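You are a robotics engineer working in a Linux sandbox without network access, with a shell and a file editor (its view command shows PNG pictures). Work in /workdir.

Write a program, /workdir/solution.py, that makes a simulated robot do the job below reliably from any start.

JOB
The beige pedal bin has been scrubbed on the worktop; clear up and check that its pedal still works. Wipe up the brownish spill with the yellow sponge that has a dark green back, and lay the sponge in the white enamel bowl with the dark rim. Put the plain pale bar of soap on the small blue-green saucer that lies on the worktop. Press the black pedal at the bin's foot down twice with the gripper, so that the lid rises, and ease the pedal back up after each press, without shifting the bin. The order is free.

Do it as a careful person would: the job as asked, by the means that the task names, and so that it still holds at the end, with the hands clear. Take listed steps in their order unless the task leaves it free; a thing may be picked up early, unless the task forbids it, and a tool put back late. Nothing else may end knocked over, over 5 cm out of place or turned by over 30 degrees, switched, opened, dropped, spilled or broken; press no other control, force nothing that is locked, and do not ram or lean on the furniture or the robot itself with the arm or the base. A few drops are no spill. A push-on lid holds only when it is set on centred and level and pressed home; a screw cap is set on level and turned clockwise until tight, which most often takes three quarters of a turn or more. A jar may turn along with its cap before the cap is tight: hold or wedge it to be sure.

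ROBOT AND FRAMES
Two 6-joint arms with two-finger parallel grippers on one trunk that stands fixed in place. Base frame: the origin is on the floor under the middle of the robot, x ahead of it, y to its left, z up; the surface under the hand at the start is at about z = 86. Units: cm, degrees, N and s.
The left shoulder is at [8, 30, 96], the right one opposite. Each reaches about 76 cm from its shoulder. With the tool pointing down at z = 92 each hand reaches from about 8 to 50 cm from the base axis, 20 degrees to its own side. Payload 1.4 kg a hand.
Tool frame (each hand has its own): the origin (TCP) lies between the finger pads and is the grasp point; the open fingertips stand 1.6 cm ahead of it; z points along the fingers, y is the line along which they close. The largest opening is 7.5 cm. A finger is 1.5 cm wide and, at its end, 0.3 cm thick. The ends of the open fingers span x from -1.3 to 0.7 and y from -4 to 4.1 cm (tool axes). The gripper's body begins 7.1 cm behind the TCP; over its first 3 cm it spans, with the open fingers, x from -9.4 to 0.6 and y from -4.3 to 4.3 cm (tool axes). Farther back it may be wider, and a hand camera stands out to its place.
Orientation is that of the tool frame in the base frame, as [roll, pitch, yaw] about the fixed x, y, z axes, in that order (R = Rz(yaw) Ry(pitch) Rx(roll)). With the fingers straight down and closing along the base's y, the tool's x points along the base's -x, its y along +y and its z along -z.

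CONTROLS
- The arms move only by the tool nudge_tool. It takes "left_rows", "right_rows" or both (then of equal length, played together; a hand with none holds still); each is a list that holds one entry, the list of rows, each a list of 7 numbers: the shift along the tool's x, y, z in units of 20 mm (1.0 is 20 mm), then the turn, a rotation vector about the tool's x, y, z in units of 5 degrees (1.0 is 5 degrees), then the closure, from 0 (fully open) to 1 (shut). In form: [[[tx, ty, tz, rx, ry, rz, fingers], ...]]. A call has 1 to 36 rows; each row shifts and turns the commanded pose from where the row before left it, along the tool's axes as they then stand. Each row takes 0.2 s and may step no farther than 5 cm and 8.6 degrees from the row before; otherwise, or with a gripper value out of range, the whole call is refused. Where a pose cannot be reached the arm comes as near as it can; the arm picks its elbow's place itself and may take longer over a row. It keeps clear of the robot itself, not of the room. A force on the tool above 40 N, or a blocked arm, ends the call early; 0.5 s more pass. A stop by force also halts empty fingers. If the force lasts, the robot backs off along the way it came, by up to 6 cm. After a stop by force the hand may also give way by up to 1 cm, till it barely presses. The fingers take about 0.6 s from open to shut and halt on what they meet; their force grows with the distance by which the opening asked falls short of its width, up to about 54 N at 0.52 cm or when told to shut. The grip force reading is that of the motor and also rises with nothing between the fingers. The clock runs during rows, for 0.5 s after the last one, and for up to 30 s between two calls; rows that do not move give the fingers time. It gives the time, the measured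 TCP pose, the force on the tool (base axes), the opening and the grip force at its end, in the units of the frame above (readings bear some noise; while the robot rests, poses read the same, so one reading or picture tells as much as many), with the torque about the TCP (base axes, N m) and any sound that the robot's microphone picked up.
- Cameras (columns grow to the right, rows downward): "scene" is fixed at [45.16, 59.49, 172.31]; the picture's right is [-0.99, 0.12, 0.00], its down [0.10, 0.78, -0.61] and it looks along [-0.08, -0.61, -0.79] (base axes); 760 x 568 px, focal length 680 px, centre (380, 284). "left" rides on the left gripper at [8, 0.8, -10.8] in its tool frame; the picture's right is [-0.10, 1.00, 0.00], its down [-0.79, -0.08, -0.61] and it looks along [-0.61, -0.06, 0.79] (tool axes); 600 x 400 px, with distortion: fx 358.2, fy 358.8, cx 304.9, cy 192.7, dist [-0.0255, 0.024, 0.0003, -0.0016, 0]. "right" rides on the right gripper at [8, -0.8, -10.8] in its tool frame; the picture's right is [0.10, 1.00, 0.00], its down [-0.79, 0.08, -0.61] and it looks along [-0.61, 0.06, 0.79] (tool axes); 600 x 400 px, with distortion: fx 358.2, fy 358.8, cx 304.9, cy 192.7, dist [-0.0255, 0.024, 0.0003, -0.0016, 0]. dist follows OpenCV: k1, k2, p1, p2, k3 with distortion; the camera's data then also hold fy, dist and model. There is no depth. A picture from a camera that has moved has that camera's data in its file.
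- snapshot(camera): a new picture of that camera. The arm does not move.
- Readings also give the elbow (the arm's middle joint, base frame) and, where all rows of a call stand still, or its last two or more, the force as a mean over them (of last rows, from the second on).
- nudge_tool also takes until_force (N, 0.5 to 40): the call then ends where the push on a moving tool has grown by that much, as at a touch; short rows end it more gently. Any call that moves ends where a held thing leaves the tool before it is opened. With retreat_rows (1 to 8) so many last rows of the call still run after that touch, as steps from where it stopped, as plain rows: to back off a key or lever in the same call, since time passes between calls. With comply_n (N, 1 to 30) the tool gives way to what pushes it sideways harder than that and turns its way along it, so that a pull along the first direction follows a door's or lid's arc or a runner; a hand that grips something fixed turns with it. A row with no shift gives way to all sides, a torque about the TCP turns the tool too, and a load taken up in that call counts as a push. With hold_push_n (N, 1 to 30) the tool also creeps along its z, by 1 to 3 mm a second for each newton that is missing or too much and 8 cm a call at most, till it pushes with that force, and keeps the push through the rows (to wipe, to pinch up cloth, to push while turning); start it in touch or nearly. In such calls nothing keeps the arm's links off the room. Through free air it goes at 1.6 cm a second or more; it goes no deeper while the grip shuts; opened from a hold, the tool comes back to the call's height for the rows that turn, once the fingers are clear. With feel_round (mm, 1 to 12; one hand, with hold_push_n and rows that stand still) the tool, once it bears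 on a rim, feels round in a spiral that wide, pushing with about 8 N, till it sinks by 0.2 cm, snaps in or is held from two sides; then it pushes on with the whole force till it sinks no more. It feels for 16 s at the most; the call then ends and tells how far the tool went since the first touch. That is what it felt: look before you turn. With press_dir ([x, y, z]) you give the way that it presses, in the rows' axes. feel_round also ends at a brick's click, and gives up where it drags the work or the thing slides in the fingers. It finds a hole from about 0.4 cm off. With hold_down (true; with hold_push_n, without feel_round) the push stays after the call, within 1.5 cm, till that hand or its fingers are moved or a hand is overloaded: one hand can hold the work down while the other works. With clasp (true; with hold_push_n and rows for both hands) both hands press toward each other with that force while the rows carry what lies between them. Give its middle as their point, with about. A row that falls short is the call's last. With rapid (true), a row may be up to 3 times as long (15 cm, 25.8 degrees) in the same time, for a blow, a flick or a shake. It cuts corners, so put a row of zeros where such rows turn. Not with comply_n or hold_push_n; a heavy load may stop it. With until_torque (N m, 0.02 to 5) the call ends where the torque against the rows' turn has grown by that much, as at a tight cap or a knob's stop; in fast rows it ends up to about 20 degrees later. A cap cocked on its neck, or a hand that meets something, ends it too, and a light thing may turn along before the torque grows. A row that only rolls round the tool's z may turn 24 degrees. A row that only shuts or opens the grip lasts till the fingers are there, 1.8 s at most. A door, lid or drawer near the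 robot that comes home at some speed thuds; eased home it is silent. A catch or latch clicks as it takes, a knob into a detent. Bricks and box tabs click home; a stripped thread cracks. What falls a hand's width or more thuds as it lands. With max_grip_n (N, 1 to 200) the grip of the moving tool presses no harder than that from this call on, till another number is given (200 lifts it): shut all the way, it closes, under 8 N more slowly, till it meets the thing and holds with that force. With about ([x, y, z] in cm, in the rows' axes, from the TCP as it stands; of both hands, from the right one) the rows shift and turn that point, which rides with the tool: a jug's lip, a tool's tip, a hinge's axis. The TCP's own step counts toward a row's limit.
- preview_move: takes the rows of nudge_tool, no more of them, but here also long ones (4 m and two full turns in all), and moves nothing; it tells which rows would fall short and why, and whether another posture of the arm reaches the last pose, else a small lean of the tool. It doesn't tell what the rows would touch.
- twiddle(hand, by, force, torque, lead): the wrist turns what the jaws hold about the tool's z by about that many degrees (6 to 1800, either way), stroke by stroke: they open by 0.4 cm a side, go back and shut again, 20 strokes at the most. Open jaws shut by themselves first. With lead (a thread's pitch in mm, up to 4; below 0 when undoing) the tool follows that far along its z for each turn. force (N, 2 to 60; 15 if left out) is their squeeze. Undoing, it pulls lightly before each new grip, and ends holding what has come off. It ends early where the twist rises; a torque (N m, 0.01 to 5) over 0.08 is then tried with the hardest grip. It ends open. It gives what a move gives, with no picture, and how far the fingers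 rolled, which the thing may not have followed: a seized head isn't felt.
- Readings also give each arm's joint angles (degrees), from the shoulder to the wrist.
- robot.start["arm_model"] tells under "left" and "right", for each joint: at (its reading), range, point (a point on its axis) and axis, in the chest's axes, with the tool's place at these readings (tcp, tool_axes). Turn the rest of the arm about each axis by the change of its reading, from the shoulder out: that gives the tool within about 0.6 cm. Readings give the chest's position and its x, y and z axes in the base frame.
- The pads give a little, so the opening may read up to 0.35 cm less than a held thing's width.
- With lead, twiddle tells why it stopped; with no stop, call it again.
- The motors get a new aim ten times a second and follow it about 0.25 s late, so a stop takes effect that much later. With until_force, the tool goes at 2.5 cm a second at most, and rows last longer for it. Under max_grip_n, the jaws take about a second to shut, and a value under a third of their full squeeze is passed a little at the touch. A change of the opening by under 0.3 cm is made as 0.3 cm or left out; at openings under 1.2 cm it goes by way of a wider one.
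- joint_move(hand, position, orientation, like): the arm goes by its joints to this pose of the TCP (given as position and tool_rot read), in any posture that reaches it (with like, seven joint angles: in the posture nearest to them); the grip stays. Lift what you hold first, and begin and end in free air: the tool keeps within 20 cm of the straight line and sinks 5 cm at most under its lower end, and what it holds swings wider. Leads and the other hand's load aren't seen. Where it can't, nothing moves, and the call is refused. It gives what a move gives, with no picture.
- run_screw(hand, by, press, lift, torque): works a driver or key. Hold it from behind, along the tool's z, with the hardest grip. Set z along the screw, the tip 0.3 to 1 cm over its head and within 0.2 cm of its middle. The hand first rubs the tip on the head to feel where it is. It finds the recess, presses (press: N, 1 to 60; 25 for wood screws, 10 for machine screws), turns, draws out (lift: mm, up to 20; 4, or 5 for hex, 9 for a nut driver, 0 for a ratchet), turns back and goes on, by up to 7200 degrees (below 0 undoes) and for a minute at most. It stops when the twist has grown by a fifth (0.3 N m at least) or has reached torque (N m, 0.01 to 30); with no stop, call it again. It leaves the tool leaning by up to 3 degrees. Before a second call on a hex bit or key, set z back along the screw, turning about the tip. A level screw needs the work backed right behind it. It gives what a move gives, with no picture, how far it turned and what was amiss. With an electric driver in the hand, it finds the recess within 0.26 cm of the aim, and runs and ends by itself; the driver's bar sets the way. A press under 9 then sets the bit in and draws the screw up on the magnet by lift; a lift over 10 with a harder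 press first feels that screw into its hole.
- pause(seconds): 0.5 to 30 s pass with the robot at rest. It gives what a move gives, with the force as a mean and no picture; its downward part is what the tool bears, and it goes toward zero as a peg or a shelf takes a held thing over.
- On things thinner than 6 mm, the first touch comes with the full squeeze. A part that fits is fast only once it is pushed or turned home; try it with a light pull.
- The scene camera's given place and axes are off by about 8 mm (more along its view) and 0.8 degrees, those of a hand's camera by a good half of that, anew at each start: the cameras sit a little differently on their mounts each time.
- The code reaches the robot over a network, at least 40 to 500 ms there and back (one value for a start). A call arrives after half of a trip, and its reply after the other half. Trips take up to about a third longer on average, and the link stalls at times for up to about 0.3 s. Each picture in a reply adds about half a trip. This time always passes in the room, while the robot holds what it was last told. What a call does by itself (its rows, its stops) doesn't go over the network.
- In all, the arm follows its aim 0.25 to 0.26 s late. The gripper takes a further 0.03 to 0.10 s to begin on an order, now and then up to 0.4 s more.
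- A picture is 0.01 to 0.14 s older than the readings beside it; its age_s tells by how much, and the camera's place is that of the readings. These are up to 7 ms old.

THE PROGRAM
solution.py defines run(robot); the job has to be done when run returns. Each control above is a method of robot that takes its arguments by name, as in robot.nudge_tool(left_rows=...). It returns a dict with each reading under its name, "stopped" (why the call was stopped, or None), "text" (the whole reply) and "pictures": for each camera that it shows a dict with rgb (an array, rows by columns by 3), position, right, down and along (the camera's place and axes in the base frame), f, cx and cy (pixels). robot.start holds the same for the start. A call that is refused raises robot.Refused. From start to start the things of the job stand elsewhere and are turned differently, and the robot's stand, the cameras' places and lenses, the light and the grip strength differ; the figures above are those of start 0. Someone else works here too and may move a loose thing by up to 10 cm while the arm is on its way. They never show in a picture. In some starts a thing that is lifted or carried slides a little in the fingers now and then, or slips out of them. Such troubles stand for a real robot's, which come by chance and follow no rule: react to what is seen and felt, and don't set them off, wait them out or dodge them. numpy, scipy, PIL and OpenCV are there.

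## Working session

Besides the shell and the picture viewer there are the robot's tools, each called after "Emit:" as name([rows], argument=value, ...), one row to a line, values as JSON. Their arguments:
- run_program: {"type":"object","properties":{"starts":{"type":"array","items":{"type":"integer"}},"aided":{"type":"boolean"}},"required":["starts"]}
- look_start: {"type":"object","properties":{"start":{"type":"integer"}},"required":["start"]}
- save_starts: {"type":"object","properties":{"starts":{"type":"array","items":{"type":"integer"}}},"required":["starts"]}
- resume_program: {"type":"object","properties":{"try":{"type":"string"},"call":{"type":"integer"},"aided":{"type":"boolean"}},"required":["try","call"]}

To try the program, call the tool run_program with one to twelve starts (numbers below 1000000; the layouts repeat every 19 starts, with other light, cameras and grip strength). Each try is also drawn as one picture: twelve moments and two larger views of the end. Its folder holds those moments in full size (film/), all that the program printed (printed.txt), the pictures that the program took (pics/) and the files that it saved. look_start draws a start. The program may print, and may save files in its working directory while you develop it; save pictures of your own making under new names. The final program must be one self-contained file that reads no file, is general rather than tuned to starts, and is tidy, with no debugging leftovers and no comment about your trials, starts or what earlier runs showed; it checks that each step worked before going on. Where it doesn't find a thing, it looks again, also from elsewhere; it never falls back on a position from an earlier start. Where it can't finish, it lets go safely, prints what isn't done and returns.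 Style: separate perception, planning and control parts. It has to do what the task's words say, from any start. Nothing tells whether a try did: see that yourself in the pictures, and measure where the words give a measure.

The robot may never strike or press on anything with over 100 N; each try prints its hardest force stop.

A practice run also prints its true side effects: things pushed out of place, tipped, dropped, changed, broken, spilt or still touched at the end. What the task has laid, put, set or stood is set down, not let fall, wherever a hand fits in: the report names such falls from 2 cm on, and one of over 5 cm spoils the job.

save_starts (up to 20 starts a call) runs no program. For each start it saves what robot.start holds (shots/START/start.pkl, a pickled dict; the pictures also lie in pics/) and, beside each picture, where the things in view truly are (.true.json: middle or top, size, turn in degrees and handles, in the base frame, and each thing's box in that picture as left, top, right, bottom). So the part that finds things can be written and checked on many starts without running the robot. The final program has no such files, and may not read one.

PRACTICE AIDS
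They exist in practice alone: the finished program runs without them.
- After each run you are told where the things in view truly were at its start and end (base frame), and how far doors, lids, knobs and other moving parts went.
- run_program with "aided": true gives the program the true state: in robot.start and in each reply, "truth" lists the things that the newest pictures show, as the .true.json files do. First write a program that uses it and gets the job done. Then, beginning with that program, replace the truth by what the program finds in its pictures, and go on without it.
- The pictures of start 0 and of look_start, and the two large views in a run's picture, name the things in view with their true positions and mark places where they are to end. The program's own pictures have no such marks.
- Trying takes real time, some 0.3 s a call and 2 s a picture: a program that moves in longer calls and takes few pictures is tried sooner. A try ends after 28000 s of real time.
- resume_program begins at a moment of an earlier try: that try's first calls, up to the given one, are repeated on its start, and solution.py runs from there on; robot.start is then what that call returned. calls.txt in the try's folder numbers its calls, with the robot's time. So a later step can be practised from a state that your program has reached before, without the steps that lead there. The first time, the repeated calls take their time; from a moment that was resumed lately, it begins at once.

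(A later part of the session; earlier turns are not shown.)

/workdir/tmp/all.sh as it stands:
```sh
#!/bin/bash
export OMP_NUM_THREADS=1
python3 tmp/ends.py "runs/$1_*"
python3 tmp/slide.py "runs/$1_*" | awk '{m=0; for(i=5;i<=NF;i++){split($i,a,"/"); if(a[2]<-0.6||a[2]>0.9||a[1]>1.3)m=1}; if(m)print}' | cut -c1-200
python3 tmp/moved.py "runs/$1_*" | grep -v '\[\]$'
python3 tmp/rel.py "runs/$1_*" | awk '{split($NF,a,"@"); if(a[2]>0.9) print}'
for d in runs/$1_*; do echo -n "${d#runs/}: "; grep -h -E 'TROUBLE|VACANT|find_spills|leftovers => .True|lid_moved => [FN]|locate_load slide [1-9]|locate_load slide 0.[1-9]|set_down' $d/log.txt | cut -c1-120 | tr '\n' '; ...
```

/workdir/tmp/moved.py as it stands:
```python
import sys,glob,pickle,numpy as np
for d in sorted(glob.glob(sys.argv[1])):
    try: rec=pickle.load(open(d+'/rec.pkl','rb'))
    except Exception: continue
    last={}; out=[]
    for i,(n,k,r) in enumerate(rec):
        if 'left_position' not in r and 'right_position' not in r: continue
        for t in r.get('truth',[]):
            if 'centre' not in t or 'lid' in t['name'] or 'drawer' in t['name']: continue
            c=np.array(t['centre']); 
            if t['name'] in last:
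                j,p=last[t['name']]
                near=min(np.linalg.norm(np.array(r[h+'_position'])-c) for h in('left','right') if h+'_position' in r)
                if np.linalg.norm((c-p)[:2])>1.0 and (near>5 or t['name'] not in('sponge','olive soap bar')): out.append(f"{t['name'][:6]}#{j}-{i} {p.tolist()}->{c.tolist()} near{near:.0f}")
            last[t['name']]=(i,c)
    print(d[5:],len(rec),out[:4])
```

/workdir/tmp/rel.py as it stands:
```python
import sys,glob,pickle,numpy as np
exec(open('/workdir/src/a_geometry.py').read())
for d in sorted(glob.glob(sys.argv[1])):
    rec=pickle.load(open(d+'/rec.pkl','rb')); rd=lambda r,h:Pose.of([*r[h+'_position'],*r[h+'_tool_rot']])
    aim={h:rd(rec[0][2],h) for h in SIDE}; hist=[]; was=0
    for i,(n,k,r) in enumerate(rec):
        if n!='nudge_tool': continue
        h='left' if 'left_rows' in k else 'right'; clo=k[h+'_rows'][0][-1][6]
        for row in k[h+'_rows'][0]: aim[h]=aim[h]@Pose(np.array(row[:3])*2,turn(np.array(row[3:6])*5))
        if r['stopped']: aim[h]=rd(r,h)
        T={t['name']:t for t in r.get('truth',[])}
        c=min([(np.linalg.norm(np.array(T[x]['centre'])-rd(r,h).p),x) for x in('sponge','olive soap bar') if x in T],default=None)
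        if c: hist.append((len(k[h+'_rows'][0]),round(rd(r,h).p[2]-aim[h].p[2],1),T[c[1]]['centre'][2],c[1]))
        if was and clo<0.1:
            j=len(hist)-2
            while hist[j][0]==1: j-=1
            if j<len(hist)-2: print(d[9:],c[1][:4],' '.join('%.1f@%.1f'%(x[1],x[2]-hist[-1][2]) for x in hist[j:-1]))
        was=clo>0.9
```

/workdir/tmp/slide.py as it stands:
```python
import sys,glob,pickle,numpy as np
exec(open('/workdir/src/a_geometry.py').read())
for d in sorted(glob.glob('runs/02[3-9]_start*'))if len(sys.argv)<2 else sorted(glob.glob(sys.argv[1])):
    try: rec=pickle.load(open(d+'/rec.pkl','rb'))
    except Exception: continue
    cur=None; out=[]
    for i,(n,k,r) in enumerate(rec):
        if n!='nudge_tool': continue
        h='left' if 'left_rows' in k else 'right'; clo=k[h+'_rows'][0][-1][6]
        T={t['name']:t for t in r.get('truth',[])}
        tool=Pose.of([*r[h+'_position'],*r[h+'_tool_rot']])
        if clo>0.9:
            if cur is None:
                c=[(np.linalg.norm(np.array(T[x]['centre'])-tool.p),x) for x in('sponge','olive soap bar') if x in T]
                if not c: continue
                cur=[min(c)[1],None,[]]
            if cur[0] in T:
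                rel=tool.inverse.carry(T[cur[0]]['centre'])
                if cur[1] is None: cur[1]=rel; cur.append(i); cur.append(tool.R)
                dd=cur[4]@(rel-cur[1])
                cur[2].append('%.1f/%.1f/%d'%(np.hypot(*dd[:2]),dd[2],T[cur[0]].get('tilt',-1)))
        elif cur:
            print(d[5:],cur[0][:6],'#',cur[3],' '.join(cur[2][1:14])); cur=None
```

Emit:
run_program(starts=[97,98,116,117,111,102,77,89,68,90,94,99], aided=true)

```text
start 97: the program ran to its end; ended at 258 s after 153 calls; force stops 0; side effects: sponge was let fall 3 cm into its place; picture: runs/035_start97/film.png
truly, at the start (base frame, cm): sponge middle [46.6, -23.5, 87.6]; corn basin middle [79.0, -17.4, 88.8], turned 89.0 degrees; olive soap bar middle [50.4, 8.1, 87.7], turned -119.0 degrees; saucer middle [65.4, 3.5, 86.6], turned 79.0 degrees; pedal middle [55.0, 30.0, 89.9], turned to -0.0 degrees (shut 0.0, open 6.0); garlic middle [55.0, -40.0, 88.1], turned -90.0 degrees; towel drawer middle [55.5, -9.4, 70.9], slid to 0.0 (shut 0.0, open 35.1); odds drawer middle [55.5, -55.0, 70.8], slid to 0.0 (shut 0.0, open 35.1); utensil drawer middle [55.4, 38.7, 70.8], slid to 0.0 (shut 0.0, open 35.1)
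truly, at the end (base frame, cm): sponge middle [77.7, -17.7, 89.0]; corn basin middle [79.0, -17.4, 88.8], turned 89.0 degrees; olive soap bar middle [64.9, 3.6, 88.8], turned -151.0 degrees; saucer middle [65.4, 3.5, 86.6], turned 79.0 degrees; pedal middle [55.0, 30.0, 89.9], turned to -0.0 degrees (shut 0.0, open 6.0); garlic middle [55.0, -40.0, 88.1], turned -90.0 degrees
truly, parts that move: pedal turns from 0 (shut) to 6 (open) degrees: -0 at the start, -0 to 6.5 on the way, -0 at the end; towel drawer slides from 0 (shut) to 351 (open) mm: 0 at the start, 0 to 0 on the way, 0 at the end; odds drawer slides from 0 (shut) to 351 (open) mm: 0 at the start, 0 to 0 on the way, 0 at the end; utensil drawer slides from 0 (shut) to 351 (open) mm: 0 at the start, 0 to 0 on the way, 0 at the end; pedal bin lid turns from 0 (shut) to 94 (open) degrees: -0 at the start, -0 to 26.8 on the way, 20.8 at the end
MODE ()
cpu 12 heard ['click', 'thud', 'click', 'thud'] []

start 98: the program ran to its end; ended at 330 s after 165 calls; force stops 0; side effects: none; picture: runs/035_start98/film.png
truly, at the start (base frame, cm): sponge middle [38.7, -20.5, 87.6]; corn basin middle [79.0, -24.7, 88.8], turned 128.0 degrees; olive soap bar middle [47.9, -5.1, 87.7], turned -118.0 degrees; saucer middle [61.3, -4.3, 86.6], turned 86.0 degrees; pedal middle [55.0, 20.0, 89.9], turned to -0.0 degrees (shut 0.0, open 6.0); garlic middle [55.0, -50.0, 88.1], turned -90.0 degrees; towel drawer middle [55.5, -19.4, 70.9], slid to 0.0 (shut 0.0, open 35.1); utensil drawer middle [55.4, 28.7, 70.8], slid to 0.0 (shut 0.0, open 35.1); odds drawer middle [55.5, -65.0, 70.8], slid to 0.0 (shut 0.0, open 35.1)
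truly, at the end (base frame, cm): sponge middle [77.4, -24.5, 88.8]; corn basin middle [78.3, -24.6, 88.8], turned 125.0 degrees; olive soap bar middle [60.7, -4.1, 88.8], turned -155.0 degrees; saucer middle [61.3, -4.3, 86.6], turned 86.0 degrees; pedal middle [55.0, 20.0, 89.9], turned to -0.0 degrees (shut 0.0, open 6.0); garlic middle [55.0, -50.0, 88.1], turned -90.0 degrees
truly, parts that move: pedal turns from 0 (shut) to 6 (open) degrees: -0 at the start, -0 to 6.5 on the way, -0 at the end; towel drawer slides from 0 (shut) to 351 (open) mm: 0 at the start, 0 to 0 on the way, 0 at the end; utensil drawer slides from 0 (shut) to 351 (open) mm: 0 at the start, 0 to 0 on the way, 0 at the end; odds drawer slides from 0 (shut) to 351 (open) mm: 0 at the start, 0 to 0 on the way, 0 at the end; pedal bin lid turns from 0 (shut) to 94 (open) degrees: -0 at the start, -0 to 34.7 on the way, 34.4 at the end
MODE ()
cpu 13 heard ['click', 'click'] []

start 116: the program ran to its end; ended at 316 s after 154 calls; force stops 0; side effects: sponge was let fall 2 cm into its place; picture: runs/035_start116/film.png
truly, at the start (base frame, cm): sponge middle [46.4, -23.2, 87.6]; corn basin middle [79.0, -17.4, 88.8], turned 89.0 degrees; olive soap bar middle [50.4, 8.1, 87.7], turned -119.0 degrees; saucer middle [65.4, 3.5, 86.6], turned 79.0 degrees; pedal middle [55.0, 30.0, 89.9], turned to -0.0 degrees (shut 0.0, open 6.0); garlic middle [55.0, -40.0, 88.1], turned -90.0 degrees; towel drawer middle [55.5, -9.4, 70.9], slid to 0.0 (shut 0.0, open 35.1); odds drawer middle [55.5, -55.0, 70.8], slid to 0.0 (shut 0.0, open 35.1); utensil drawer middle [55.4, 38.7, 70.8], slid to 0.0 (shut 0.0, open 35.1)
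truly, at the end (base frame, cm): sponge middle [77.6, -17.8, 89.0]; corn basin middle [78.9, -17.3, 88.8], turned 89.0 degrees; olive soap bar middle [65.3, 3.9, 88.8], turned -151.0 degrees; saucer middle [65.4, 3.5, 86.6], turned 79.0 degrees; pedal middle [55.0, 30.0, 89.9], turned to -0.0 degrees (shut 0.0, open 6.0); garlic middle [55.0, -40.0, 88.1], turned -90.0 degrees
truly, parts that move: pedal turns from 0 (shut) to 6 (open) degrees: -0 at the start, -0 to 6.5 on the way, -0 at the end; towel drawer slides from 0 (shut) to 351 (open) mm: 0 at the start, 0 to 0 on the way, 0 at the end; odds drawer slides from 0 (shut) to 351 (open) mm: 0 at the start, 0 to 0 on the way, 0 at the end; utensil drawer slides from 0 (shut) to 351 (open) mm: 0 at the start, 0 to 0 on the way, 0 at the end; pedal bin lid turns from 0 (shut) to 94 (open) degrees: -0 at the start, -0 to 28.7 on the way, -0 at the end
MODE ()
cpu 12 heard ['click', 'thud', 'click', 'thud'] []

start 117: the program ran to its end; ended at 292 s after 162 calls; force stops 0; side effects: none; picture: runs/035_start117/film.png
truly, at the start (base frame, cm): sponge middle [38.7, -20.5, 87.6]; corn basin middle [79.0, -24.7, 88.8], turned 128.0 degrees; olive soap bar middle [47.9, -5.1, 87.7], turned -118.0 degrees; saucer middle [61.3, -4.3, 86.6], turned 86.0 degrees; pedal middle [55.0, 20.0, 89.9], turned to -0.0 degrees (shut 0.0, open 6.0); garlic middle [55.0, -50.0, 88.1], turned -90.0 degrees; towel drawer middle [55.5, -19.4, 70.9], slid to 0.0 (shut 0.0, open 35.1); utensil drawer middle [55.4, 28.7, 70.8], slid to 0.0 (shut 0.0, open 35.1); odds drawer middle [55.5, -65.0, 70.8], slid to 0.0 (shut 0.0, open 35.1)
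truly, at the end (base frame, cm): sponge middle [77.7, -24.6, 88.7]; corn basin middle [78.5, -24.7, 88.8], turned 127.0 degrees; olive soap bar middle [60.9, -3.8, 88.8], turned -154.0 degrees; saucer middle [61.3, -4.3, 86.6], turned 86.0 degrees; pedal middle [55.0, 20.0, 89.9], turned to -0.0 degrees (shut 0.0, open 6.0); garlic middle [55.0, -50.0, 88.1], turned -90.0 degrees
truly, parts that move: pedal turns from 0 (shut) to 6 (open) degrees: -0 at the start, -0 to 6.5 on the way, -0 at the end; towel drawer slides from 0 (shut) to 351 (open) mm: 0 at the start, 0 to 0 on the way, 0 at the end; utensil drawer slides from 0 (shut) to 351 (open) mm: 0 at the start, 0 to 0 on the way, 0 at the end; odds drawer slides from 0 (shut) to 351 (open) mm: 0 at the start, 0 to 0 on the way, 0 at the end; pedal bin lid turns from 0 (shut) to 94 (open) degrees: -0 at the start, -0 to 32.6 on the way, 32.6 at the end
MODE ()
cpu 13 heard ['click', 'thud', 'click', 'thud'] []

start 111: the program ran to its end; ended at 267 s after 157 calls; force stops 0; side effects: none; picture: runs/035_start111/film.png
truly, at the start (base frame, cm): sponge middle [46.2, -30.8, 87.6]; corn basin middle [74.9, -26.8, 88.8], turned 173.0 degrees; olive soap bar middle [44.8, 6.2, 87.7], turned -90.0 degrees; saucer middle [59.5, 6.1, 86.6], turned -86.0 degrees; pedal middle [55.0, 30.0, 89.9], turned to -0.0 degrees (shut 0.0, open 6.0); utensil drawer middle [55.4, 38.7, 70.8], slid to 0.0 (shut 0.0, open 35.1); garlic middle [55.0, -40.0, 88.1], turned -90.0 degrees; odds drawer middle [55.5, -55.0, 70.8], slid to 0.0 (shut 0.0, open 35.1); pedal bin middle [70.0, 30.0, 103.2], turned -90.0 degrees
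truly, at the end (base frame, cm): sponge middle [74.2, -26.6, 88.7]; corn basin middle [74.9, -26.8, 88.8], turned 173.0 degrees; olive soap bar middle [59.3, 6.1, 88.8], turned -24.0 degrees; saucer middle [59.5, 6.1, 86.6], turned -86.0 degrees; pedal middle [55.0, 30.0, 89.9], turned to -0.0 degrees (shut 0.0, open 6.0); garlic middle [55.0, -40.0, 88.1], turned -90.0 degrees
truly, parts that move: pedal turns from 0 (shut) to 6 (open) degrees: -0 at the start, -0 to 6.5 on the way, -0 at the end; utensil drawer slides from 0 (shut) to 351 (open) mm: 0 at the start, 0 to 0 on the way, 0 at the end; odds drawer slides from 0 (shut) to 351 (open) mm: 0 at the start, 0 to 0 on the way, 0 at the end; pedal bin lid turns from 0 (shut) to 94 (open) degrees: -0 at the start, -0 to 32.7 on the way, -0 at the end; towel drawer slides from 0 (shut) to 351 (open) mm: 0 at the start, 0 to 0 on the way, 0 at the end
MODE ()
cpu 12 heard ['click', 'thud', 'click'] []

start 102: the program ran to its end; ended at 277 s after 157 calls; force stops 0; side effects: none; picture: runs/035_start102/film.png
truly, at the start (base frame, cm): sponge middle [40.3, -25.1, 87.6]; corn basin middle [74.0, -18.3, 88.8], turned -83.0 degrees; olive soap bar middle [39.3, 0.3, 87.7], turned -49.0 degrees; saucer middle [65.9, 3.1, 86.6], turned -107.0 degrees; pedal middle [55.0, 30.0, 89.9], turned to -0.0 degrees (shut 0.0, open 6.0); utensil drawer middle [55.4, 38.7, 70.8], slid to 0.0 (shut 0.0, open 35.1); garlic middle [55.0, -40.0, 88.1], turned -90.0 degrees; pedal bin middle [70.0, 30.0, 103.2], turned -90.0 degrees; towel drawer middle [55.5, -9.4, 70.9], slid to 0.0 (shut 0.0, open 35.1); odds drawer middle [55.5, -55.0, 70.8], slid to 0.0 (shut 0.0, open 35.1)
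truly, at the end (base frame, cm): sponge middle [73.4, -18.2, 88.5]; corn basin middle [73.5, -18.4, 88.8], turned -84.0 degrees; olive soap bar middle [65.6, 2.9, 88.8], turned -24.0 degrees; saucer middle [65.9, 3.1, 86.6], turned -107.0 degrees; pedal middle [55.0, 30.0, 89.9], turned to -0.0 degrees (shut 0.0, open 6.0); garlic middle [55.0, -40.0, 88.1], turned -90.0 degrees
truly, parts that move: pedal turns from 0 (shut) to 6 (open) degrees: -0 at the start, -0 to 6.5 on the way, -0 at the end; utensil drawer slides from 0 (shut) to 351 (open) mm: 0 at the start, 0 to 0 on the way, 0 at the end; towel drawer slides from 0 (shut) to 351 (open) mm: 0 at the start, 0 to 0 on the way, 0 at the end; odds drawer slides from 0 (shut) to 351 (open) mm: 0 at the start, 0 to 0 on the way, 0 at the end; pedal bin lid turns from 0 (shut) to 94 (open) degrees: -0 at the start, -0 to 27.6 on the way, 26.6 at the end
MODE ()
cpu 12 heard ['click', 'thud', 'click'] []

start 77: the program ran to its end; ended at 366 s after 190 calls; force stops 0; side effects: none; picture: runs/035_start77/film.png
truly, at the start (base frame, cm): sponge middle [45.8, -20.3, 87.6]; corn basin middle [71.3, -12.1, 88.8], turned -145.0 degrees; olive soap bar middle [47.5, 15.6, 87.7], turned -50.0 degrees; saucer middle [64.9, 11.6, 86.6], turned 152.0 degrees; pedal middle [50.0, 35.0, 89.9], turned to -0.0 degrees (shut 0.0, open 6.0); garlic middle [50.0, -35.0, 88.1], turned -90.0 degrees; utensil drawer middle [50.4, 43.7, 70.8], slid to 0.0 (shut 0.0, open 35.1); towel drawer middle [50.5, -4.4, 70.9], slid to 0.0 (shut 0.0, open 35.1); pedal bin middle [65.0, 35.0, 103.2], turned -90.0 degrees
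truly, at the end (base frame, cm): sponge middle [71.0, -11.8, 88.6]; corn basin middle [71.3, -12.1, 88.8], turned -145.0 degrees; olive soap bar middle [65.1, 11.5, 88.8], turned -17.0 degrees; saucer middle [64.9, 11.7, 86.6], turned 154.0 degrees; pedal middle [50.0, 35.0, 89.9], turned to -0.0 degrees (shut 0.0, open 6.0); garlic middle [50.0, -35.0, 88.1], turned -90.0 degrees
truly, parts that move: pedal turns from 0 (shut) to 6 (open) degrees: -0 at the start, -0 to 6.5 on the way, -0 at the end; utensil drawer slides from 0 (shut) to 351 (open) mm: 0 at the start, 0 to 0 on the way, 0 at the end; towel drawer slides from 0 (shut) to 351 (open) mm: 0 at the start, 0 to 0 on the way, 0 at the end; pedal bin lid turns from 0 (shut) to 94 (open) degrees: -0 at the start, -0 to 32.2 on the way, -0 at the end; odds drawer slides from 0 (shut) to 351 (open) mm: 0 at the start, 0 to 0 on the way, 0 at the end
MODE [('drop', 1, 1.0)]
cpu 16 heard ['click', 'thud', 'click'] [' 67.6 TROUBLE the soap slipped out of the fingers']

start 89: the program ran to its end; ended at 289 s after 176 calls; force stops 0; side effects: olive soap bar was let fall 4 cm into its place; picture: runs/035_start89/film.png
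truly, at the start (base frame, cm): sponge middle [44.3, -33.3, 87.6]; corn basin middle [72.7, -16.1, 88.8], turned -133.0 degrees; olive soap bar middle [42.0, 3.0, 87.7], turned -73.0 degrees; saucer middle [61.4, 6.6, 86.6], turned -104.0 degrees; pedal middle [55.0, 30.0, 89.9], turned to -0.0 degrees (shut 0.0, open 6.0); utensil drawer middle [55.4, 38.7, 70.8], slid to 0.0 (shut 0.0, open 35.1); garlic middle [55.0, -40.0, 88.1], turned -90.0 degrees; odds drawer middle [55.5, -55.0, 70.8], slid to 0.0 (shut 0.0, open 35.1); pedal bin middle [70.0, 30.0, 103.2], turned -90.0 degrees
truly, at the end (base frame, cm): sponge middle [72.4, -16.0, 88.6]; corn basin middle [72.6, -16.1, 88.8], turned -133.0 degrees; olive soap bar middle [61.2, 6.5, 88.8], turned -23.0 degrees; saucer middle [61.8, 6.6, 86.6], turned -107.0 degrees; pedal middle [55.0, 30.0, 89.9], turned to -0.0 degrees (shut 0.0, open 6.0)
truly, parts that move: pedal turns from 0 (shut) to 6 (open) degrees: -0 at the start, -0 to 6.5 on the way, -0 at the end; utensil drawer slides from 0 (shut) to 351 (open) mm: 0 at the start, 0 to 0 on the way, 0 at the end; odds drawer slides from 0 (shut) to 351 (open) mm: 0 at the start, 0 to 0 on the way, 0 at the end; pedal bin lid turns from 0 (shut) to 94 (open) degrees: -0 at the start, -0 to 28.9 on the way, -0 at the end; towel drawer slides from 0 (shut) to 351 (open) mm: 0 at the start, 0 to 0 on the way, 0 at the end
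MODE [('drop', 1, 1.0)]
cpu 14 heard ['click', 'thud', 'click'] [' 65.0 TROUBLE the soap slipped out of the fingers']

start 68: the program ran to its end; ended at 283 s after 179 calls; force stops 0; side effects: none; picture: runs/035_start68/film.png
truly, at the start (base frame, cm): sponge middle [42.1, -40.2, 87.6]; corn basin middle [73.2, -34.1, 88.8], turned 42.0 degrees; olive soap bar middle [38.7, -9.0, 87.7], turned -101.0 degrees; saucer middle [74.0, -6.7, 86.6], turned -113.0 degrees; pedal middle [55.0, 20.0, 89.9], turned to -0.0 degrees (shut 0.0, open 6.0); utensil drawer middle [55.4, 28.7, 70.8], slid to 0.0 (shut 0.0, open 35.1); garlic middle [55.0, -50.0, 88.1], turned -90.0 degrees; pedal bin middle [70.0, 20.0, 103.2], turned -90.0 degrees; odds drawer middle [55.5, -65.0, 70.8], slid to 0.0 (shut 0.0, open 35.1)
truly, at the end (base frame, cm): sponge middle [72.5, -33.8, 88.8]; corn basin middle [73.2, -34.1, 88.8], turned 42.0 degrees; olive soap bar middle [73.0, -6.6, 88.8], turned -164.0 degrees; saucer middle [74.0, -6.7, 86.6], turned -113.0 degrees; pedal middle [55.0, 20.0, 89.9], turned to -0.0 degrees (shut 0.0, open 6.0); garlic middle [55.0, -50.0, 88.1], turned -90.0 degrees
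truly, parts that move: pedal turns from 0 (shut) to 6 (open) degrees: -0 at the start, -0 to 6.5 on the way, -0 at the end; utensil drawer slides from 0 (shut) to 351 (open) mm: 0 at the start, 0 to 0 on the way, 0 at the end; odds drawer slides from 0 (shut) to 351 (open) mm: 0 at the start, 0 to 0 on the way, 0 at the end; pedal bin lid turns from 0 (shut) to 94 (open) degrees: -0 at the start, -0 to 26.5 on the way, -0 at the end; towel drawer slides from 0 (shut) to 351 (open) mm: 0 at the start, 0 to 0 on the way, 0 at the end
MODE [('drop', 1, 0.85)]
cpu 13 heard ['click', 'click'] [' 60.0 TROUBLE the soap slipped out of the fingers']

start 90: the program ran to its end; ended at 267 s after 157 calls; force stops 0; side effects: sponge was let fall 4 cm into its place; picture: runs/035_start90/film.png
truly, at the start (base frame, cm): sponge middle [42.3, -2.9, 87.6]; corn basin middle [70.2, -7.4, 88.8], turned 6.0 degrees; olive soap bar middle [46.9, 23.5, 87.7], turned 161.0 degrees; saucer middle [78.1, 24.5, 86.6], turned -49.0 degrees; pedal middle [55.0, 50.0, 89.9], turned to -0.0 degrees (shut 0.0, open 6.0); garlic middle [55.0, -20.0, 88.1], turned -90.0 degrees; odds drawer middle [55.5, -35.0, 70.8], slid to 0.0 (shut 0.0, open 35.1); towel drawer middle [55.5, 10.6, 70.9], slid to 0.0 (shut 0.0, open 35.1); pedal bin middle [70.0, 50.0, 103.2], turned -90.0 degrees; utensil drawer middle [55.4, 58.7, 70.8], slid to 0.0 (shut 0.0, open 35.1); amber glass coaster middle [83.0, -40.5, 87.2], turned -90.0 degrees
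truly, at the end (base frame, cm): sponge middle [72.7, -9.1, 90.4]; corn basin middle [70.2, -7.4, 88.8], turned 6.0 degrees; olive soap bar middle [76.7, 24.3, 88.8], turned 175.0 degrees; saucer middle [78.1, 24.5, 86.6], turned -49.0 degrees; pedal middle [55.0, 50.0, 89.9], turned to -0.0 degrees (shut 0.0, open 6.0)
truly, parts that move: pedal turns from 0 (shut) to 6 (open) degrees: -0 at the start, -0 to 6.5 on the way, -0 at the end; odds drawer slides from 0 (shut) to 351 (open) mm: 0 at the start, 0 to 0 on the way, 0 at the end; towel drawer slides from 0 (shut) to 351 (open) mm: 0 at the start, 0 to 0 on the way, 0 at the end; utensil drawer slides from 0 (shut) to 351 (open) mm: 0 at the start, 0 to 0 on the way, 0 at the end; pedal bin lid turns from 0 (shut) to 94 (open) degrees: -0 at the start, -0 to 28.8 on the way, -0 at the end
MODE [('drop', 3, 0.95)]
cpu 13 heard ['click', 'click'] ['148.7 TROUBLE the sponge slipped out of the fingers', '154.5 TROUBLE no hand can take the sponge for this']

start 94: the program ran to its end; ended at 345 s after 182 calls; force stops 0; side effects: none; picture: runs/035_start94/film.png
truly, at the start (base frame, cm): sponge middle [52.0, -24.8, 87.6]; corn basin middle [72.0, -22.8, 88.8], turned 18.0 degrees; olive soap bar middle [43.6, 9.4, 87.7], turned 49.0 degrees; saucer middle [62.0, 4.5, 86.6], turned -89.0 degrees; pedal middle [55.0, 30.0, 89.9], turned to -0.0 degrees (shut 0.0, open 6.0); garlic middle [55.0, -40.0, 88.1], turned -90.0 degrees; utensil drawer middle [55.4, 38.7, 70.8], slid to 0.0 (shut 0.0, open 35.1); pedal bin middle [70.0, 30.0, 103.2], turned -90.0 degrees; towel drawer middle [55.5, -9.4, 70.9], slid to 0.0 (shut 0.0, open 35.1); odds drawer middle [55.5, -55.0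, 70.8], slid to 0.0 (shut 0.0, open 35.1)
truly, at the end (base frame, cm): sponge middle [71.5, -22.9, 88.6]; corn basin middle [72.0, -22.8, 88.8], turned 18.0 degrees; olive soap bar middle [61.9, 4.8, 88.8], turned -24.0 degrees; saucer middle [62.0, 4.5, 86.6], turned -89.0 degrees; pedal middle [55.0, 30.0, 89.9], turned to -0.0 degrees (shut 0.0, open 6.0); garlic middle [55.0, -40.0, 88.1], turned -90.0 degrees
truly, parts that move: pedal turns from 0 (shut) to 6 (open) degrees: -0 at the start, -0 to 6.5 on the way, -0 at the end; utensil drawer slides from 0 (shut) to 351 (open) mm: 0 at the start, 0 to 0 on the way, 0 at the end; towel drawer slides from 0 (shut) to 351 (open) mm: 0 at the start, 0 to 0 on the way, 0 at the end; odds drawer slides from 0 (shut) to 351 (open) mm: 0 at the start, 0 to 0 on the way, 0 at the end; pedal bin lid turns from 0 (shut) to 94 (open) degrees: -0 at the start, -0 to 33.6 on the way, -0 at the end
MODE [('drop', 3, 0.9)]
cpu 15 heard ['click', 'thud', 'click', 'thud'] ['162.9 TROUBLE the sponge slipped out of the fingers']

start 99: the program ran to its end; ended at 317 s after 180 calls; force stops 0; side effects: none; picture: runs/035_start99/film.png
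truly, at the start (base frame, cm): sponge middle [42.6, -28.9, 87.6]; corn basin middle [65.9, -11.1, 88.8], turned 83.0 degrees; olive soap bar middle [45.6, 6.2, 87.7], turned -156.0 degrees; saucer middle [67.0, 7.0, 86.6], turned -89.0 degrees; pedal middle [55.0, 30.0, 89.9], turned to -0.0 degrees (shut 0.0, open 6.0); utensil drawer middle [55.4, 38.7, 70.8], slid to 0.0 (shut 0.0, open 35.1); garlic middle [55.0, -40.0, 88.1], turned -90.0 degrees; odds drawer middle [55.5, -55.0, 70.8], slid to 0.0 (shut 0.0, open 35.1); pedal bin middle [70.0, 30.0, 103.2], turned -90.0 degrees
truly, at the end (base frame, cm): sponge middle [65.9, -11.0, 88.5]; corn basin middle [65.9, -11.1, 88.8], turned 83.0 degrees; olive soap bar middle [66.8, 7.1, 88.8], turned 160.0 degrees; saucer middle [67.0, 7.0, 86.6], turned -89.0 degrees; pedal middle [55.0, 30.0, 89.9], turned to -0.0 degrees (shut 0.0, open 6.0); garlic middle [55.0, -40.0, 88.1], turned -90.0 degrees
truly, parts that move: pedal turns from 0 (shut) to 6 (open) degrees: -0 at the start, -0 to 6.5 on the way, -0 at the end; utensil drawer slides from 0 (shut) to 351 (open) mm: 0 at the start, 0 to 0 on the way, 0 at the end; odds drawer slides from 0 (shut) to 351 (open) mm: 0 at the start, 0 to 0 on the way, 0 at the end; pedal bin lid turns from 0 (shut) to 94 (open) degrees: -0 at the start, -0 to 28.7 on the way, -0 at the end; towel drawer slides from 0 (shut) to 351 (open) mm: 0 at the start, 0 to 0 on the way, 0 at the end
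MODE [('drop', 2, 0.9)]
cpu 14 heard ['click', 'thud', 'click', 'thud'] ['111.8 TROUBLE the sponge slipped out of the fingers']
```

```bash
cd /workdir; tmp/all.sh 035; for s in 97 116; do echo == $s; sed -n '/lay sponge bowl/,/press_pedal/p' runs/035_start$s/log.txt | sed -n '/bring/,/look_toward/p' | sed 's/, /,/g' | cut -c1-210 | grep -v -E 'step_to|travel'; done; echo == 89; sed -n '/slipped/,/wipe_spill/p' runs/035_start89/log.txt | sed 's/, /,/g; s/| err.*//' | cut -c1-170 | grep -v -E 'step_to|travel'
```

```text
035_start77 olive  # 29 0.3/-0.1/3 4.9/-5.6/13
035_start90 sponge # 85 0.1/-0.3/-1 0.5/1.0/-1
035_start94 sponge # 111 0.3/-0.2/-1 0.7/-0.6/-1 0.7/-0.7/-1 0.7/-0.7/-1 0.8/-0.7/-1 0.8/-0.7/-1 0.8/-0.7/-1 0.8/-0.6/-1
035_start117 163 ['olive #21-23 [47.9, -5.1, 87.7]->[48.4, 0.2, 87.7] near8']
035_start77 191 ['olive #30-33 [44.8, 16.2, 91.5]->[56.8, 13.3, 88.6] near8']
035_start90 158 ['sponge#89-90 [62.7, -7.4, 97.5]->[72.7, -9.1, 90.4] near13']
035_start94 183 ['sponge#88-89 [63.7, -20.8, 97.3]->[52.4, -19.0, 87.6] near17']
035_start98 166 ['olive #21-23 [47.9, -5.1, 87.7]->[45.6, 2.9, 87.7] near11', 'olive #23-24 [45.6, 2.9, 87.7]->[45.2, 4.3, 87.7] near11']
start116 spon 0.4@3.9 0.4@3.4 0.9@3.3 0.9@2.9 1.1@2.6
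start117 spon 0.4@2.2 0.9@2.2 1.1@2.0 1.3@1.6 1.5@1.5 1.8@1.2
start68 oliv -1.1@1.6 -0.6@1.5 -0.4@1.3 0.1@1.3 0.5@1.3 1.1@1.3
start77 oliv -0.6@1.1 -0.1@1.0 0.3@1.0 0.8@1.0 1.3@1.0
start97 spon 0.5@3.9 1.1@4.1 1.0@3.4 1.0@2.9 1.1@2.5
start98 spon 0.6@2.5 1.1@2.5 1.0@1.9 1.2@1.7 1.5@1.5 1.8@1.3
035_start102:  35.8 find_spills [([49.5, -7.3], 57.25)];
035_start111:  34.3 find_spills [([49.8, -7.5], 48.0)];
035_start116:  43.9 find_spills [([50.3, -6.6], 44.75)];
035_start117:  38.4 find_spills [([48.7, -17.8], 46.75)];
035_start68:  33.5 find_spills [([50.2, -17.6], 54.625)]; 60.0 TROUBLE the soap slipped out of the fingers;
035_start77:  39.4 find_spills [([45.5, -1.8], 53.75)]; 67.6 TROUBLE the soap slipped out of the fingers;
035_start89:  34.8 find_spills [([49.7, -6.9], 48.1875)]; 65.0 TROUBLE the soap slipped out of the fingers;
035_start90:  30.5 VACANT pedal; 35.3 find_spills [([49.9, 13.8], 55.0)];148.7 TROUBLE the sponge slipped out of the fingers;154.5 TROUBLE no hand can take the sponge for this;
035_start94:  37.6 find_spills [([50.0, -7.5], 53.375)];162.9 TROUBLE the sponge slipped out of the fingers;
035_start97:  36.6 find_spills [([50.3, -6.9], 48.875)];
035_start98:  42.7 find_spills [([48.8, -17.0], 46.9375)]; 53.3 VACANT soap;
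035_start99:  36.5 find_spills [([50.1, -7.2], 46.8125)];111.8 TROUBLE the sponge slipped out of the fingers;
== 97
126.3 bring right [77.3,-17.5,89.7]b10t172 5.6
130.5   #84 r n13 [71.02,-18.08,98.36] lag [-0.26,0.44,0.36] [-0.1,-0.4,0.8] f [-8.6,-1.3,-2.2] gap 5.1 3.4 
130.5 locate_load slide 0.0 True
130.5 #85 look right ['bowl','sponge'] bowl[79.3,-17.2,86.0,0.5] sponge[54.8,-12.1,85.9,27.6] | err  pedal[0.2,0.1] bowl[0.3,0.2] saucer[0.3,0.2] sponge[-18.1,5.3] soap[0.1,0.0]
130.5 #86 look scene ['bowl','pedal','saucer'] bowl[79.3,-17.2,86.0,0.5] pedal[55.2,30.1,86.0,0.6] saucer[65.7,3.7,86.0,1.5] | err  pedal[0.2,0.1] bowl[0.3,0.2] saucer[0.3,0.2] sponge[-18.1,5.3] soap[0.1,0.0]
130.5 lower right [77.3,-17.5,89.7]b10t172 5.6
132.4   #87 r n3 [72.3,-18.3,96.22] lag [-0.26,0.28,0.1] [0.1,0.4,0.5] f [-10.4,-1.8,-1.7] gap 5.1 3.3 
134.0   #88 r n5 [74.43,-18.16,93.58] lag [-0.14,0.37,0.5] [0.2,-0.4,0.5] f [-12.7,-1.5,-0.4] gap 5.1 3.6 
134.9   #89 r n1 [74.53,-18.13,93.72] lag [-0.04,0.4,1.14] [0.3,-0.9,0.5] f [0.0,0.0,2.2] gap 5.1 3.4 
135.7   #90 r n1 [74.52,-18.15,93.04] lag [-0.05,0.38,0.96] [0.2,-0.6,0.5] f [1.9,0.4,2.1] gap 5.1 4.3 
136.5   #91 r n1 [74.59,-18.14,92.57] lag [0.02,0.39,0.99] [0.2,-0.8,0.4] f [-1.2,0.8,1.2] gap 5.1 3.6 
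137.3   #92 r n1 [74.64,-18.16,92.19] lag [0.07,0.37,1.11] [0.3,-1.1,0.5] f [2.2,0.3,1.7] gap 5.1 4.1 
137.3 let_go right
138.8   #93 r n3 [74.62,-18.2,92.01] lag [0.05,0.33,0.93] [0.2,-0.8,0.4] f [-6.5,-1.2,0.1] gap 7.51 0.0 
138.8 rise right 7.0
141.8   #94 r n12 [70.74,-18.78,98.35] lag [0.35,0.16,-0.66] [0.1,0.1,0.1] f [6.3,1.3,0.1] gap 7.51 0.1 
141.8 #95 look right ['bowl'] bowl[79.3,-17.2,86.0,0.5] | err  pedal[0.2,0.1] bowl[0.3,0.2] saucer[0.3,0.2] sponge[-0.7,0.2] soap[0.1,0.0]
141.8 sponge_hangs_on => False
141.8 lay -> right
141.8 sponge_in_bowl right
141.8 look_toward . right
== 116
157.4 bring right [77.5,-17.6,89.7]b10t172 5.6
162.7   #85 r n13 [70.91,-18.43,97.87] lag [-0.23,0.17,0.25] [-0.1,-0.2,0.5] f [-9.9,-2.2,-2.1] gap 5.53 3.3 
162.7 locate_load slide 0.0 True
162.7 #86 look right ['sponge'] sponge[54.7,-11.7,85.9,27.8] | err  pedal[0.4,0.1] bowl[0.4,0.1] saucer[0.5,0.2] sponge[-18.2,6.0] soap[0.3,-0.0]
162.7 #87 look scene ['bowl','pedal','saucer'] bowl[79.4,-17.3,86.0,-1.2] pedal[55.4,30.1,86.0,0.8] saucer[65.9,3.7,86.1,-1.7] | err  pedal[0.4,0.1] bowl[0.4,0.1] saucer[0.5,0.2] sponge[-18.2,6.0] soap[0.3,-0.0
162.7 lower right [77.4,-17.6,89.7]b10t172 5.6
166.0   #88 r n3 [71.98,-18.24,95.66] lag [-0.35,0.16,0.04] [-0.2,0.4,0.5] f [-9.8,-2.2,-2.5] gap 5.53 3.7 
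168.1   #89 r n5 [74.35,-18.06,93.07] lag [-0.08,0.19,0.41] [-0.1,-0.3,0.5] f [-16.9,-3.2,-1.1] gap 5.53 3.6 
169.5   #90 r n1 [74.33,-18.08,92.55] lag [-0.1,0.17,0.39] [-0.2,-0.2,0.5] f [-10.6,-2.6,-0.5] gap 5.53 3.7 
170.6   #91 r n1 [74.41,-18.1,92.51] lag [-0.02,0.15,0.85] [-0.1,-0.5,0.4] f [2.2,0.5,1.4] gap 5.53 3.8 
171.8   #92 r n1 [74.47,-18.09,92.07] lag [0.04,0.16,0.91] [-0.1,-0.7,0.4] f [1.8,1.0,1.4] gap 5.53 3.5 
172.9   #93 r n1 [74.51,-18.1,91.78] lag [0.08,0.15,1.12] [-0.1,-1.0,0.4] f [5.9,1.3,2.8] gap 5.53 4.0 
172.9 let_go right
174.7   #94 r n3 [74.5,-18.11,91.73] lag [0.07,0.14,1.07] [0.0,-0.9,0.4] f [-0.8,0.1,1.4] gap 7.5 0.1 
174.7 rise right 7.0
178.1   #95 r n12 [70.58,-18.74,98.06] lag [0.34,0.09,-0.66] [0.0,0.2,0.2] f [8.1,2.2,0.8] gap 7.5 0.0 
178.1 #96 look right ['bowl'] bowl[79.4,-17.3,86.0,-1.2] | err  pedal[0.4,0.1] bowl[0.5,0.0] saucer[0.5,0.2] sponge[-0.4,0.1] soap[0.3,-0.0]
178.1 sponge_hangs_on => False
178.1 lay -> right
178.1 sponge_in_bowl right
178.1 look_toward . right
== 89
 65.0 TROUBLE the soap slipped out of the fingers
 65.0 recover
 65.8   #37 joint_move left [59.15,6.63,95.16] [59.11,6.61,95.11] 2,-0.01,96.01] chest axes: [[1.0,0.0,0.0],[0.0,1.0,0.0],[0.0,0.0,1.0]]
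 65.8 let_go left
 67.4   #38 l n3 [59.16,6.54,95.47] lag [0.01,-0.09,0.31] [-0.1,-0.3,-0.2] f [-6.6,2.9,-1.6] gap 7.47 0.0 
 67.4 rise left 7.0
 70.0   #39 l n10 [56.61,7.62,101.59] lag [0.09,-0.06,-0.84] [0.4,0.8,0.1] f [-0.6,0.3,-2.6] gap 7.47 0.2 
 70.0 #40 look left ['bowl','saucer','soap'] bowl[72.7,-15.3,86.0,0.0] saucer[61.1,7.3,86.0,5.1] soap[58.4,7.7,86.9,157.0] 
 71.3   #41 joint_move right [14.18,-53.3,101.34] [14.12,-53.2,101.26] 2,-0.01,96.01] chest axes: [[1.0,0.0,0.0],[0.0,1.0,0.0],[0.0,0.0,1.0]]
 71.3 put_soap_on_saucer
 71.3 find soap saucer
 71.3 wants_laying_anew soap saucer
 71.3 wants_laying_anew -> True
 71.3 lay soap saucer
 71.3 line_up left Grasp(hold=Hold(thing='soap',hand='left',tilt=35,offset=0),bearing=-23.044406899838176,lean=0)
 73.8   #42 l n2 [56.36,7.56,97.14] lag [0.26,-0.06,-0.29] [0.1,0.2,-0.0] f [8.0,-3.3,3.9] gap 7.47 0.1 
 73.8 #43 look left ['bowl','saucer','soap'] bowl[72.7,-15.3,86.0,-0.1] saucer[61.1,7.3,86.0,5.1] soap[58.5,7.6,86.8,157.0] 
 75.6   #44 l n4 [56.87,7.34,96.0] lag [0.11,0.21,0.88] [-0.2,-0.9,0.1] f [5.7,-3.0,3.4] gap 7.47 0.0 
 77.0   #45 l n4 [57.25,6.99,93.15] lag [-0.13,0.32,0.39] [0.2,-0.3,0.1] f [-5.9,2.5,-1.8] gap 7.47 0.0 
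 77.0 #46 look left ['saucer','soap'] saucer[61.1,7.3,86.0,5.1] soap[58.5,7.5,86.7,157.0] 
 77.0 line_up -> True
 77.0 pick left Grasp(hold=Hold(thing='soap',hand='left',tilt=35,offset=0),bearing=-23.044406899838176,lean=0)
 78.5   #47 l n3 [58.15,6.57,91.83] lag [-0.13,0.36,0.36] [0.3,0.1,0.3] f [-11.6,3.9,-2.7] gap 7.47 0.0 
 79.5   #48 l n2 [58.83,6.15,90.46] lag [-0.03,0.22,0.46] [0.2,-0.1,0.3] f [-10.7,5.6,-1.2] gap 7.47 0.1 
 81.6   #49 l n3 [59.0,6.02,90.53] lag [0.14,0.09,0.53] [-0.2,-0.5,0.1] f [1.2,0.7,1.9] gap 5.47 34.0 
 81.6 rise left 5.2
 83.8   #50 l n8 [56.75,7.09,93.76] lag [-0.23,0.19,-1.93] [1.0,2.3,0.1] f [1.5,-1.0,-2.6] gap 5.47 33.4 
 83.8 locate_load slide 0.0 True
 83.8 #51 look left ['soap'] soap[58.5,7.5,86.7,157.0] 
 83.8 #52 look scene ['bowl','saucer','sponge'] bowl[72.7,-15.3,86.0,-0.2] saucer[61.1,7.3,86.0,5.3] sponge[44.5,-32.8,86.0,162.5] 
 83.8 bring left [61.1,7.3,87.0]b-22t180 1.2
 85.5   #53 l n2 [59.04,6.64,95.16] lag [-0.6,-0.08,-0.8] [0.4,1.4,-0.2] f [-13.8,6.6,-6.4] gap 5.47 34.4 
 85.5 locate_load slide 0.0 True
 85.5 #54 look left ['bowl','soap'] bowl[72.7,-15.3,86.0,-0.2] soap[58.5,7.5,86.7,157.0] 
 85.5 #55 look scene ['bowl','saucer','sponge'] bowl[72.7,-15.3,86.0,-0.2] saucer[61.1,7.2,86.0,5.4] sponge[44.5,-32.8,86.0,162.5] 
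 85.5 lower left [61.1,7.2,87.0]b-22t180 1.2
 87.4   #56 l n3 [59.92,6.3,93.75] lag [-0.59,-0.14,-0.28] [0.6,1.2,-0.6] f [-0.9,-0.7,0.0] gap 5.47 34.0 
 88.6   #57 l n3 [61.09,6.28,91.65] lag [-0.78,0.02,-0.66] [0.8,2.0,-0.5] f [-14.9,6.5,-4.8] gap 5.47 34.2 
 89.3   #58 l n1 [61.39,6.21,90.97] lag [-0.48,-0.05,-0.84] [0.6,1.5,-0.4] f [12.8,-4.6,0.2] gap 5.47 33.9 
 90.2   #59 l n1 [61.54,6.17,90.77] lag [-0.33,-0.09,-0.54] [0.4,1.0,-0.4] f [7.6,-3.3,1.6] gap 5.47 34.2 
 91.0   #60 l n1 [61.78,6.05,90.73] lag [-0.09,-0.21,-0.08] [0.1,0.3,-0.3] f [9.1,-4.3,4.1] gap 5.47 33.6 
 91.0 let_go left
 92.3   #61 l n3 [61.74,6.12,90.37] lag [-0.13,-0.14,-0.44] [0.2,0.5,-0.3] f [5.8,-2.1,1.3] gap 7.47 0.0 
 92.3 rise left 7.0
 95.0   #62 l n10 [59.0,7.23,96.09] lag [0.0,-0.03,-1.24] [0.3,0.8,-0.2] f [2.0,-0.7,-3.3] gap 7.47 0.0 
 95.0 #63 look left ['bowl','saucer','soap'] bowl[72.7,-15.2,86.0,-0.3] saucer[61.1,7.3,86.0,5.3] soap[60.9,7.0,86.7,-22.0] 
 95.0 lay -> left
 95.0 look_toward . left
 97.5   #64 l n8 [41.32,14.81,107.58] lag [0.3,-0.02,-0.26] [-0.2,-0.3,0.2] f [2.4,-1.0,1.8] gap 7.47 0.1 
 97.5 #65 look left ['bowl','saucer','soap'] bowl[72.7,-15.2,86.0,-0.2] saucer[61.0,7.3,86.1,5.3] soap[60.8,7.0,86.7,-22.1] 
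 97.5 look_toward -> (. {'saucer','soap','bowl'})
 97.5 wipe_spill
```

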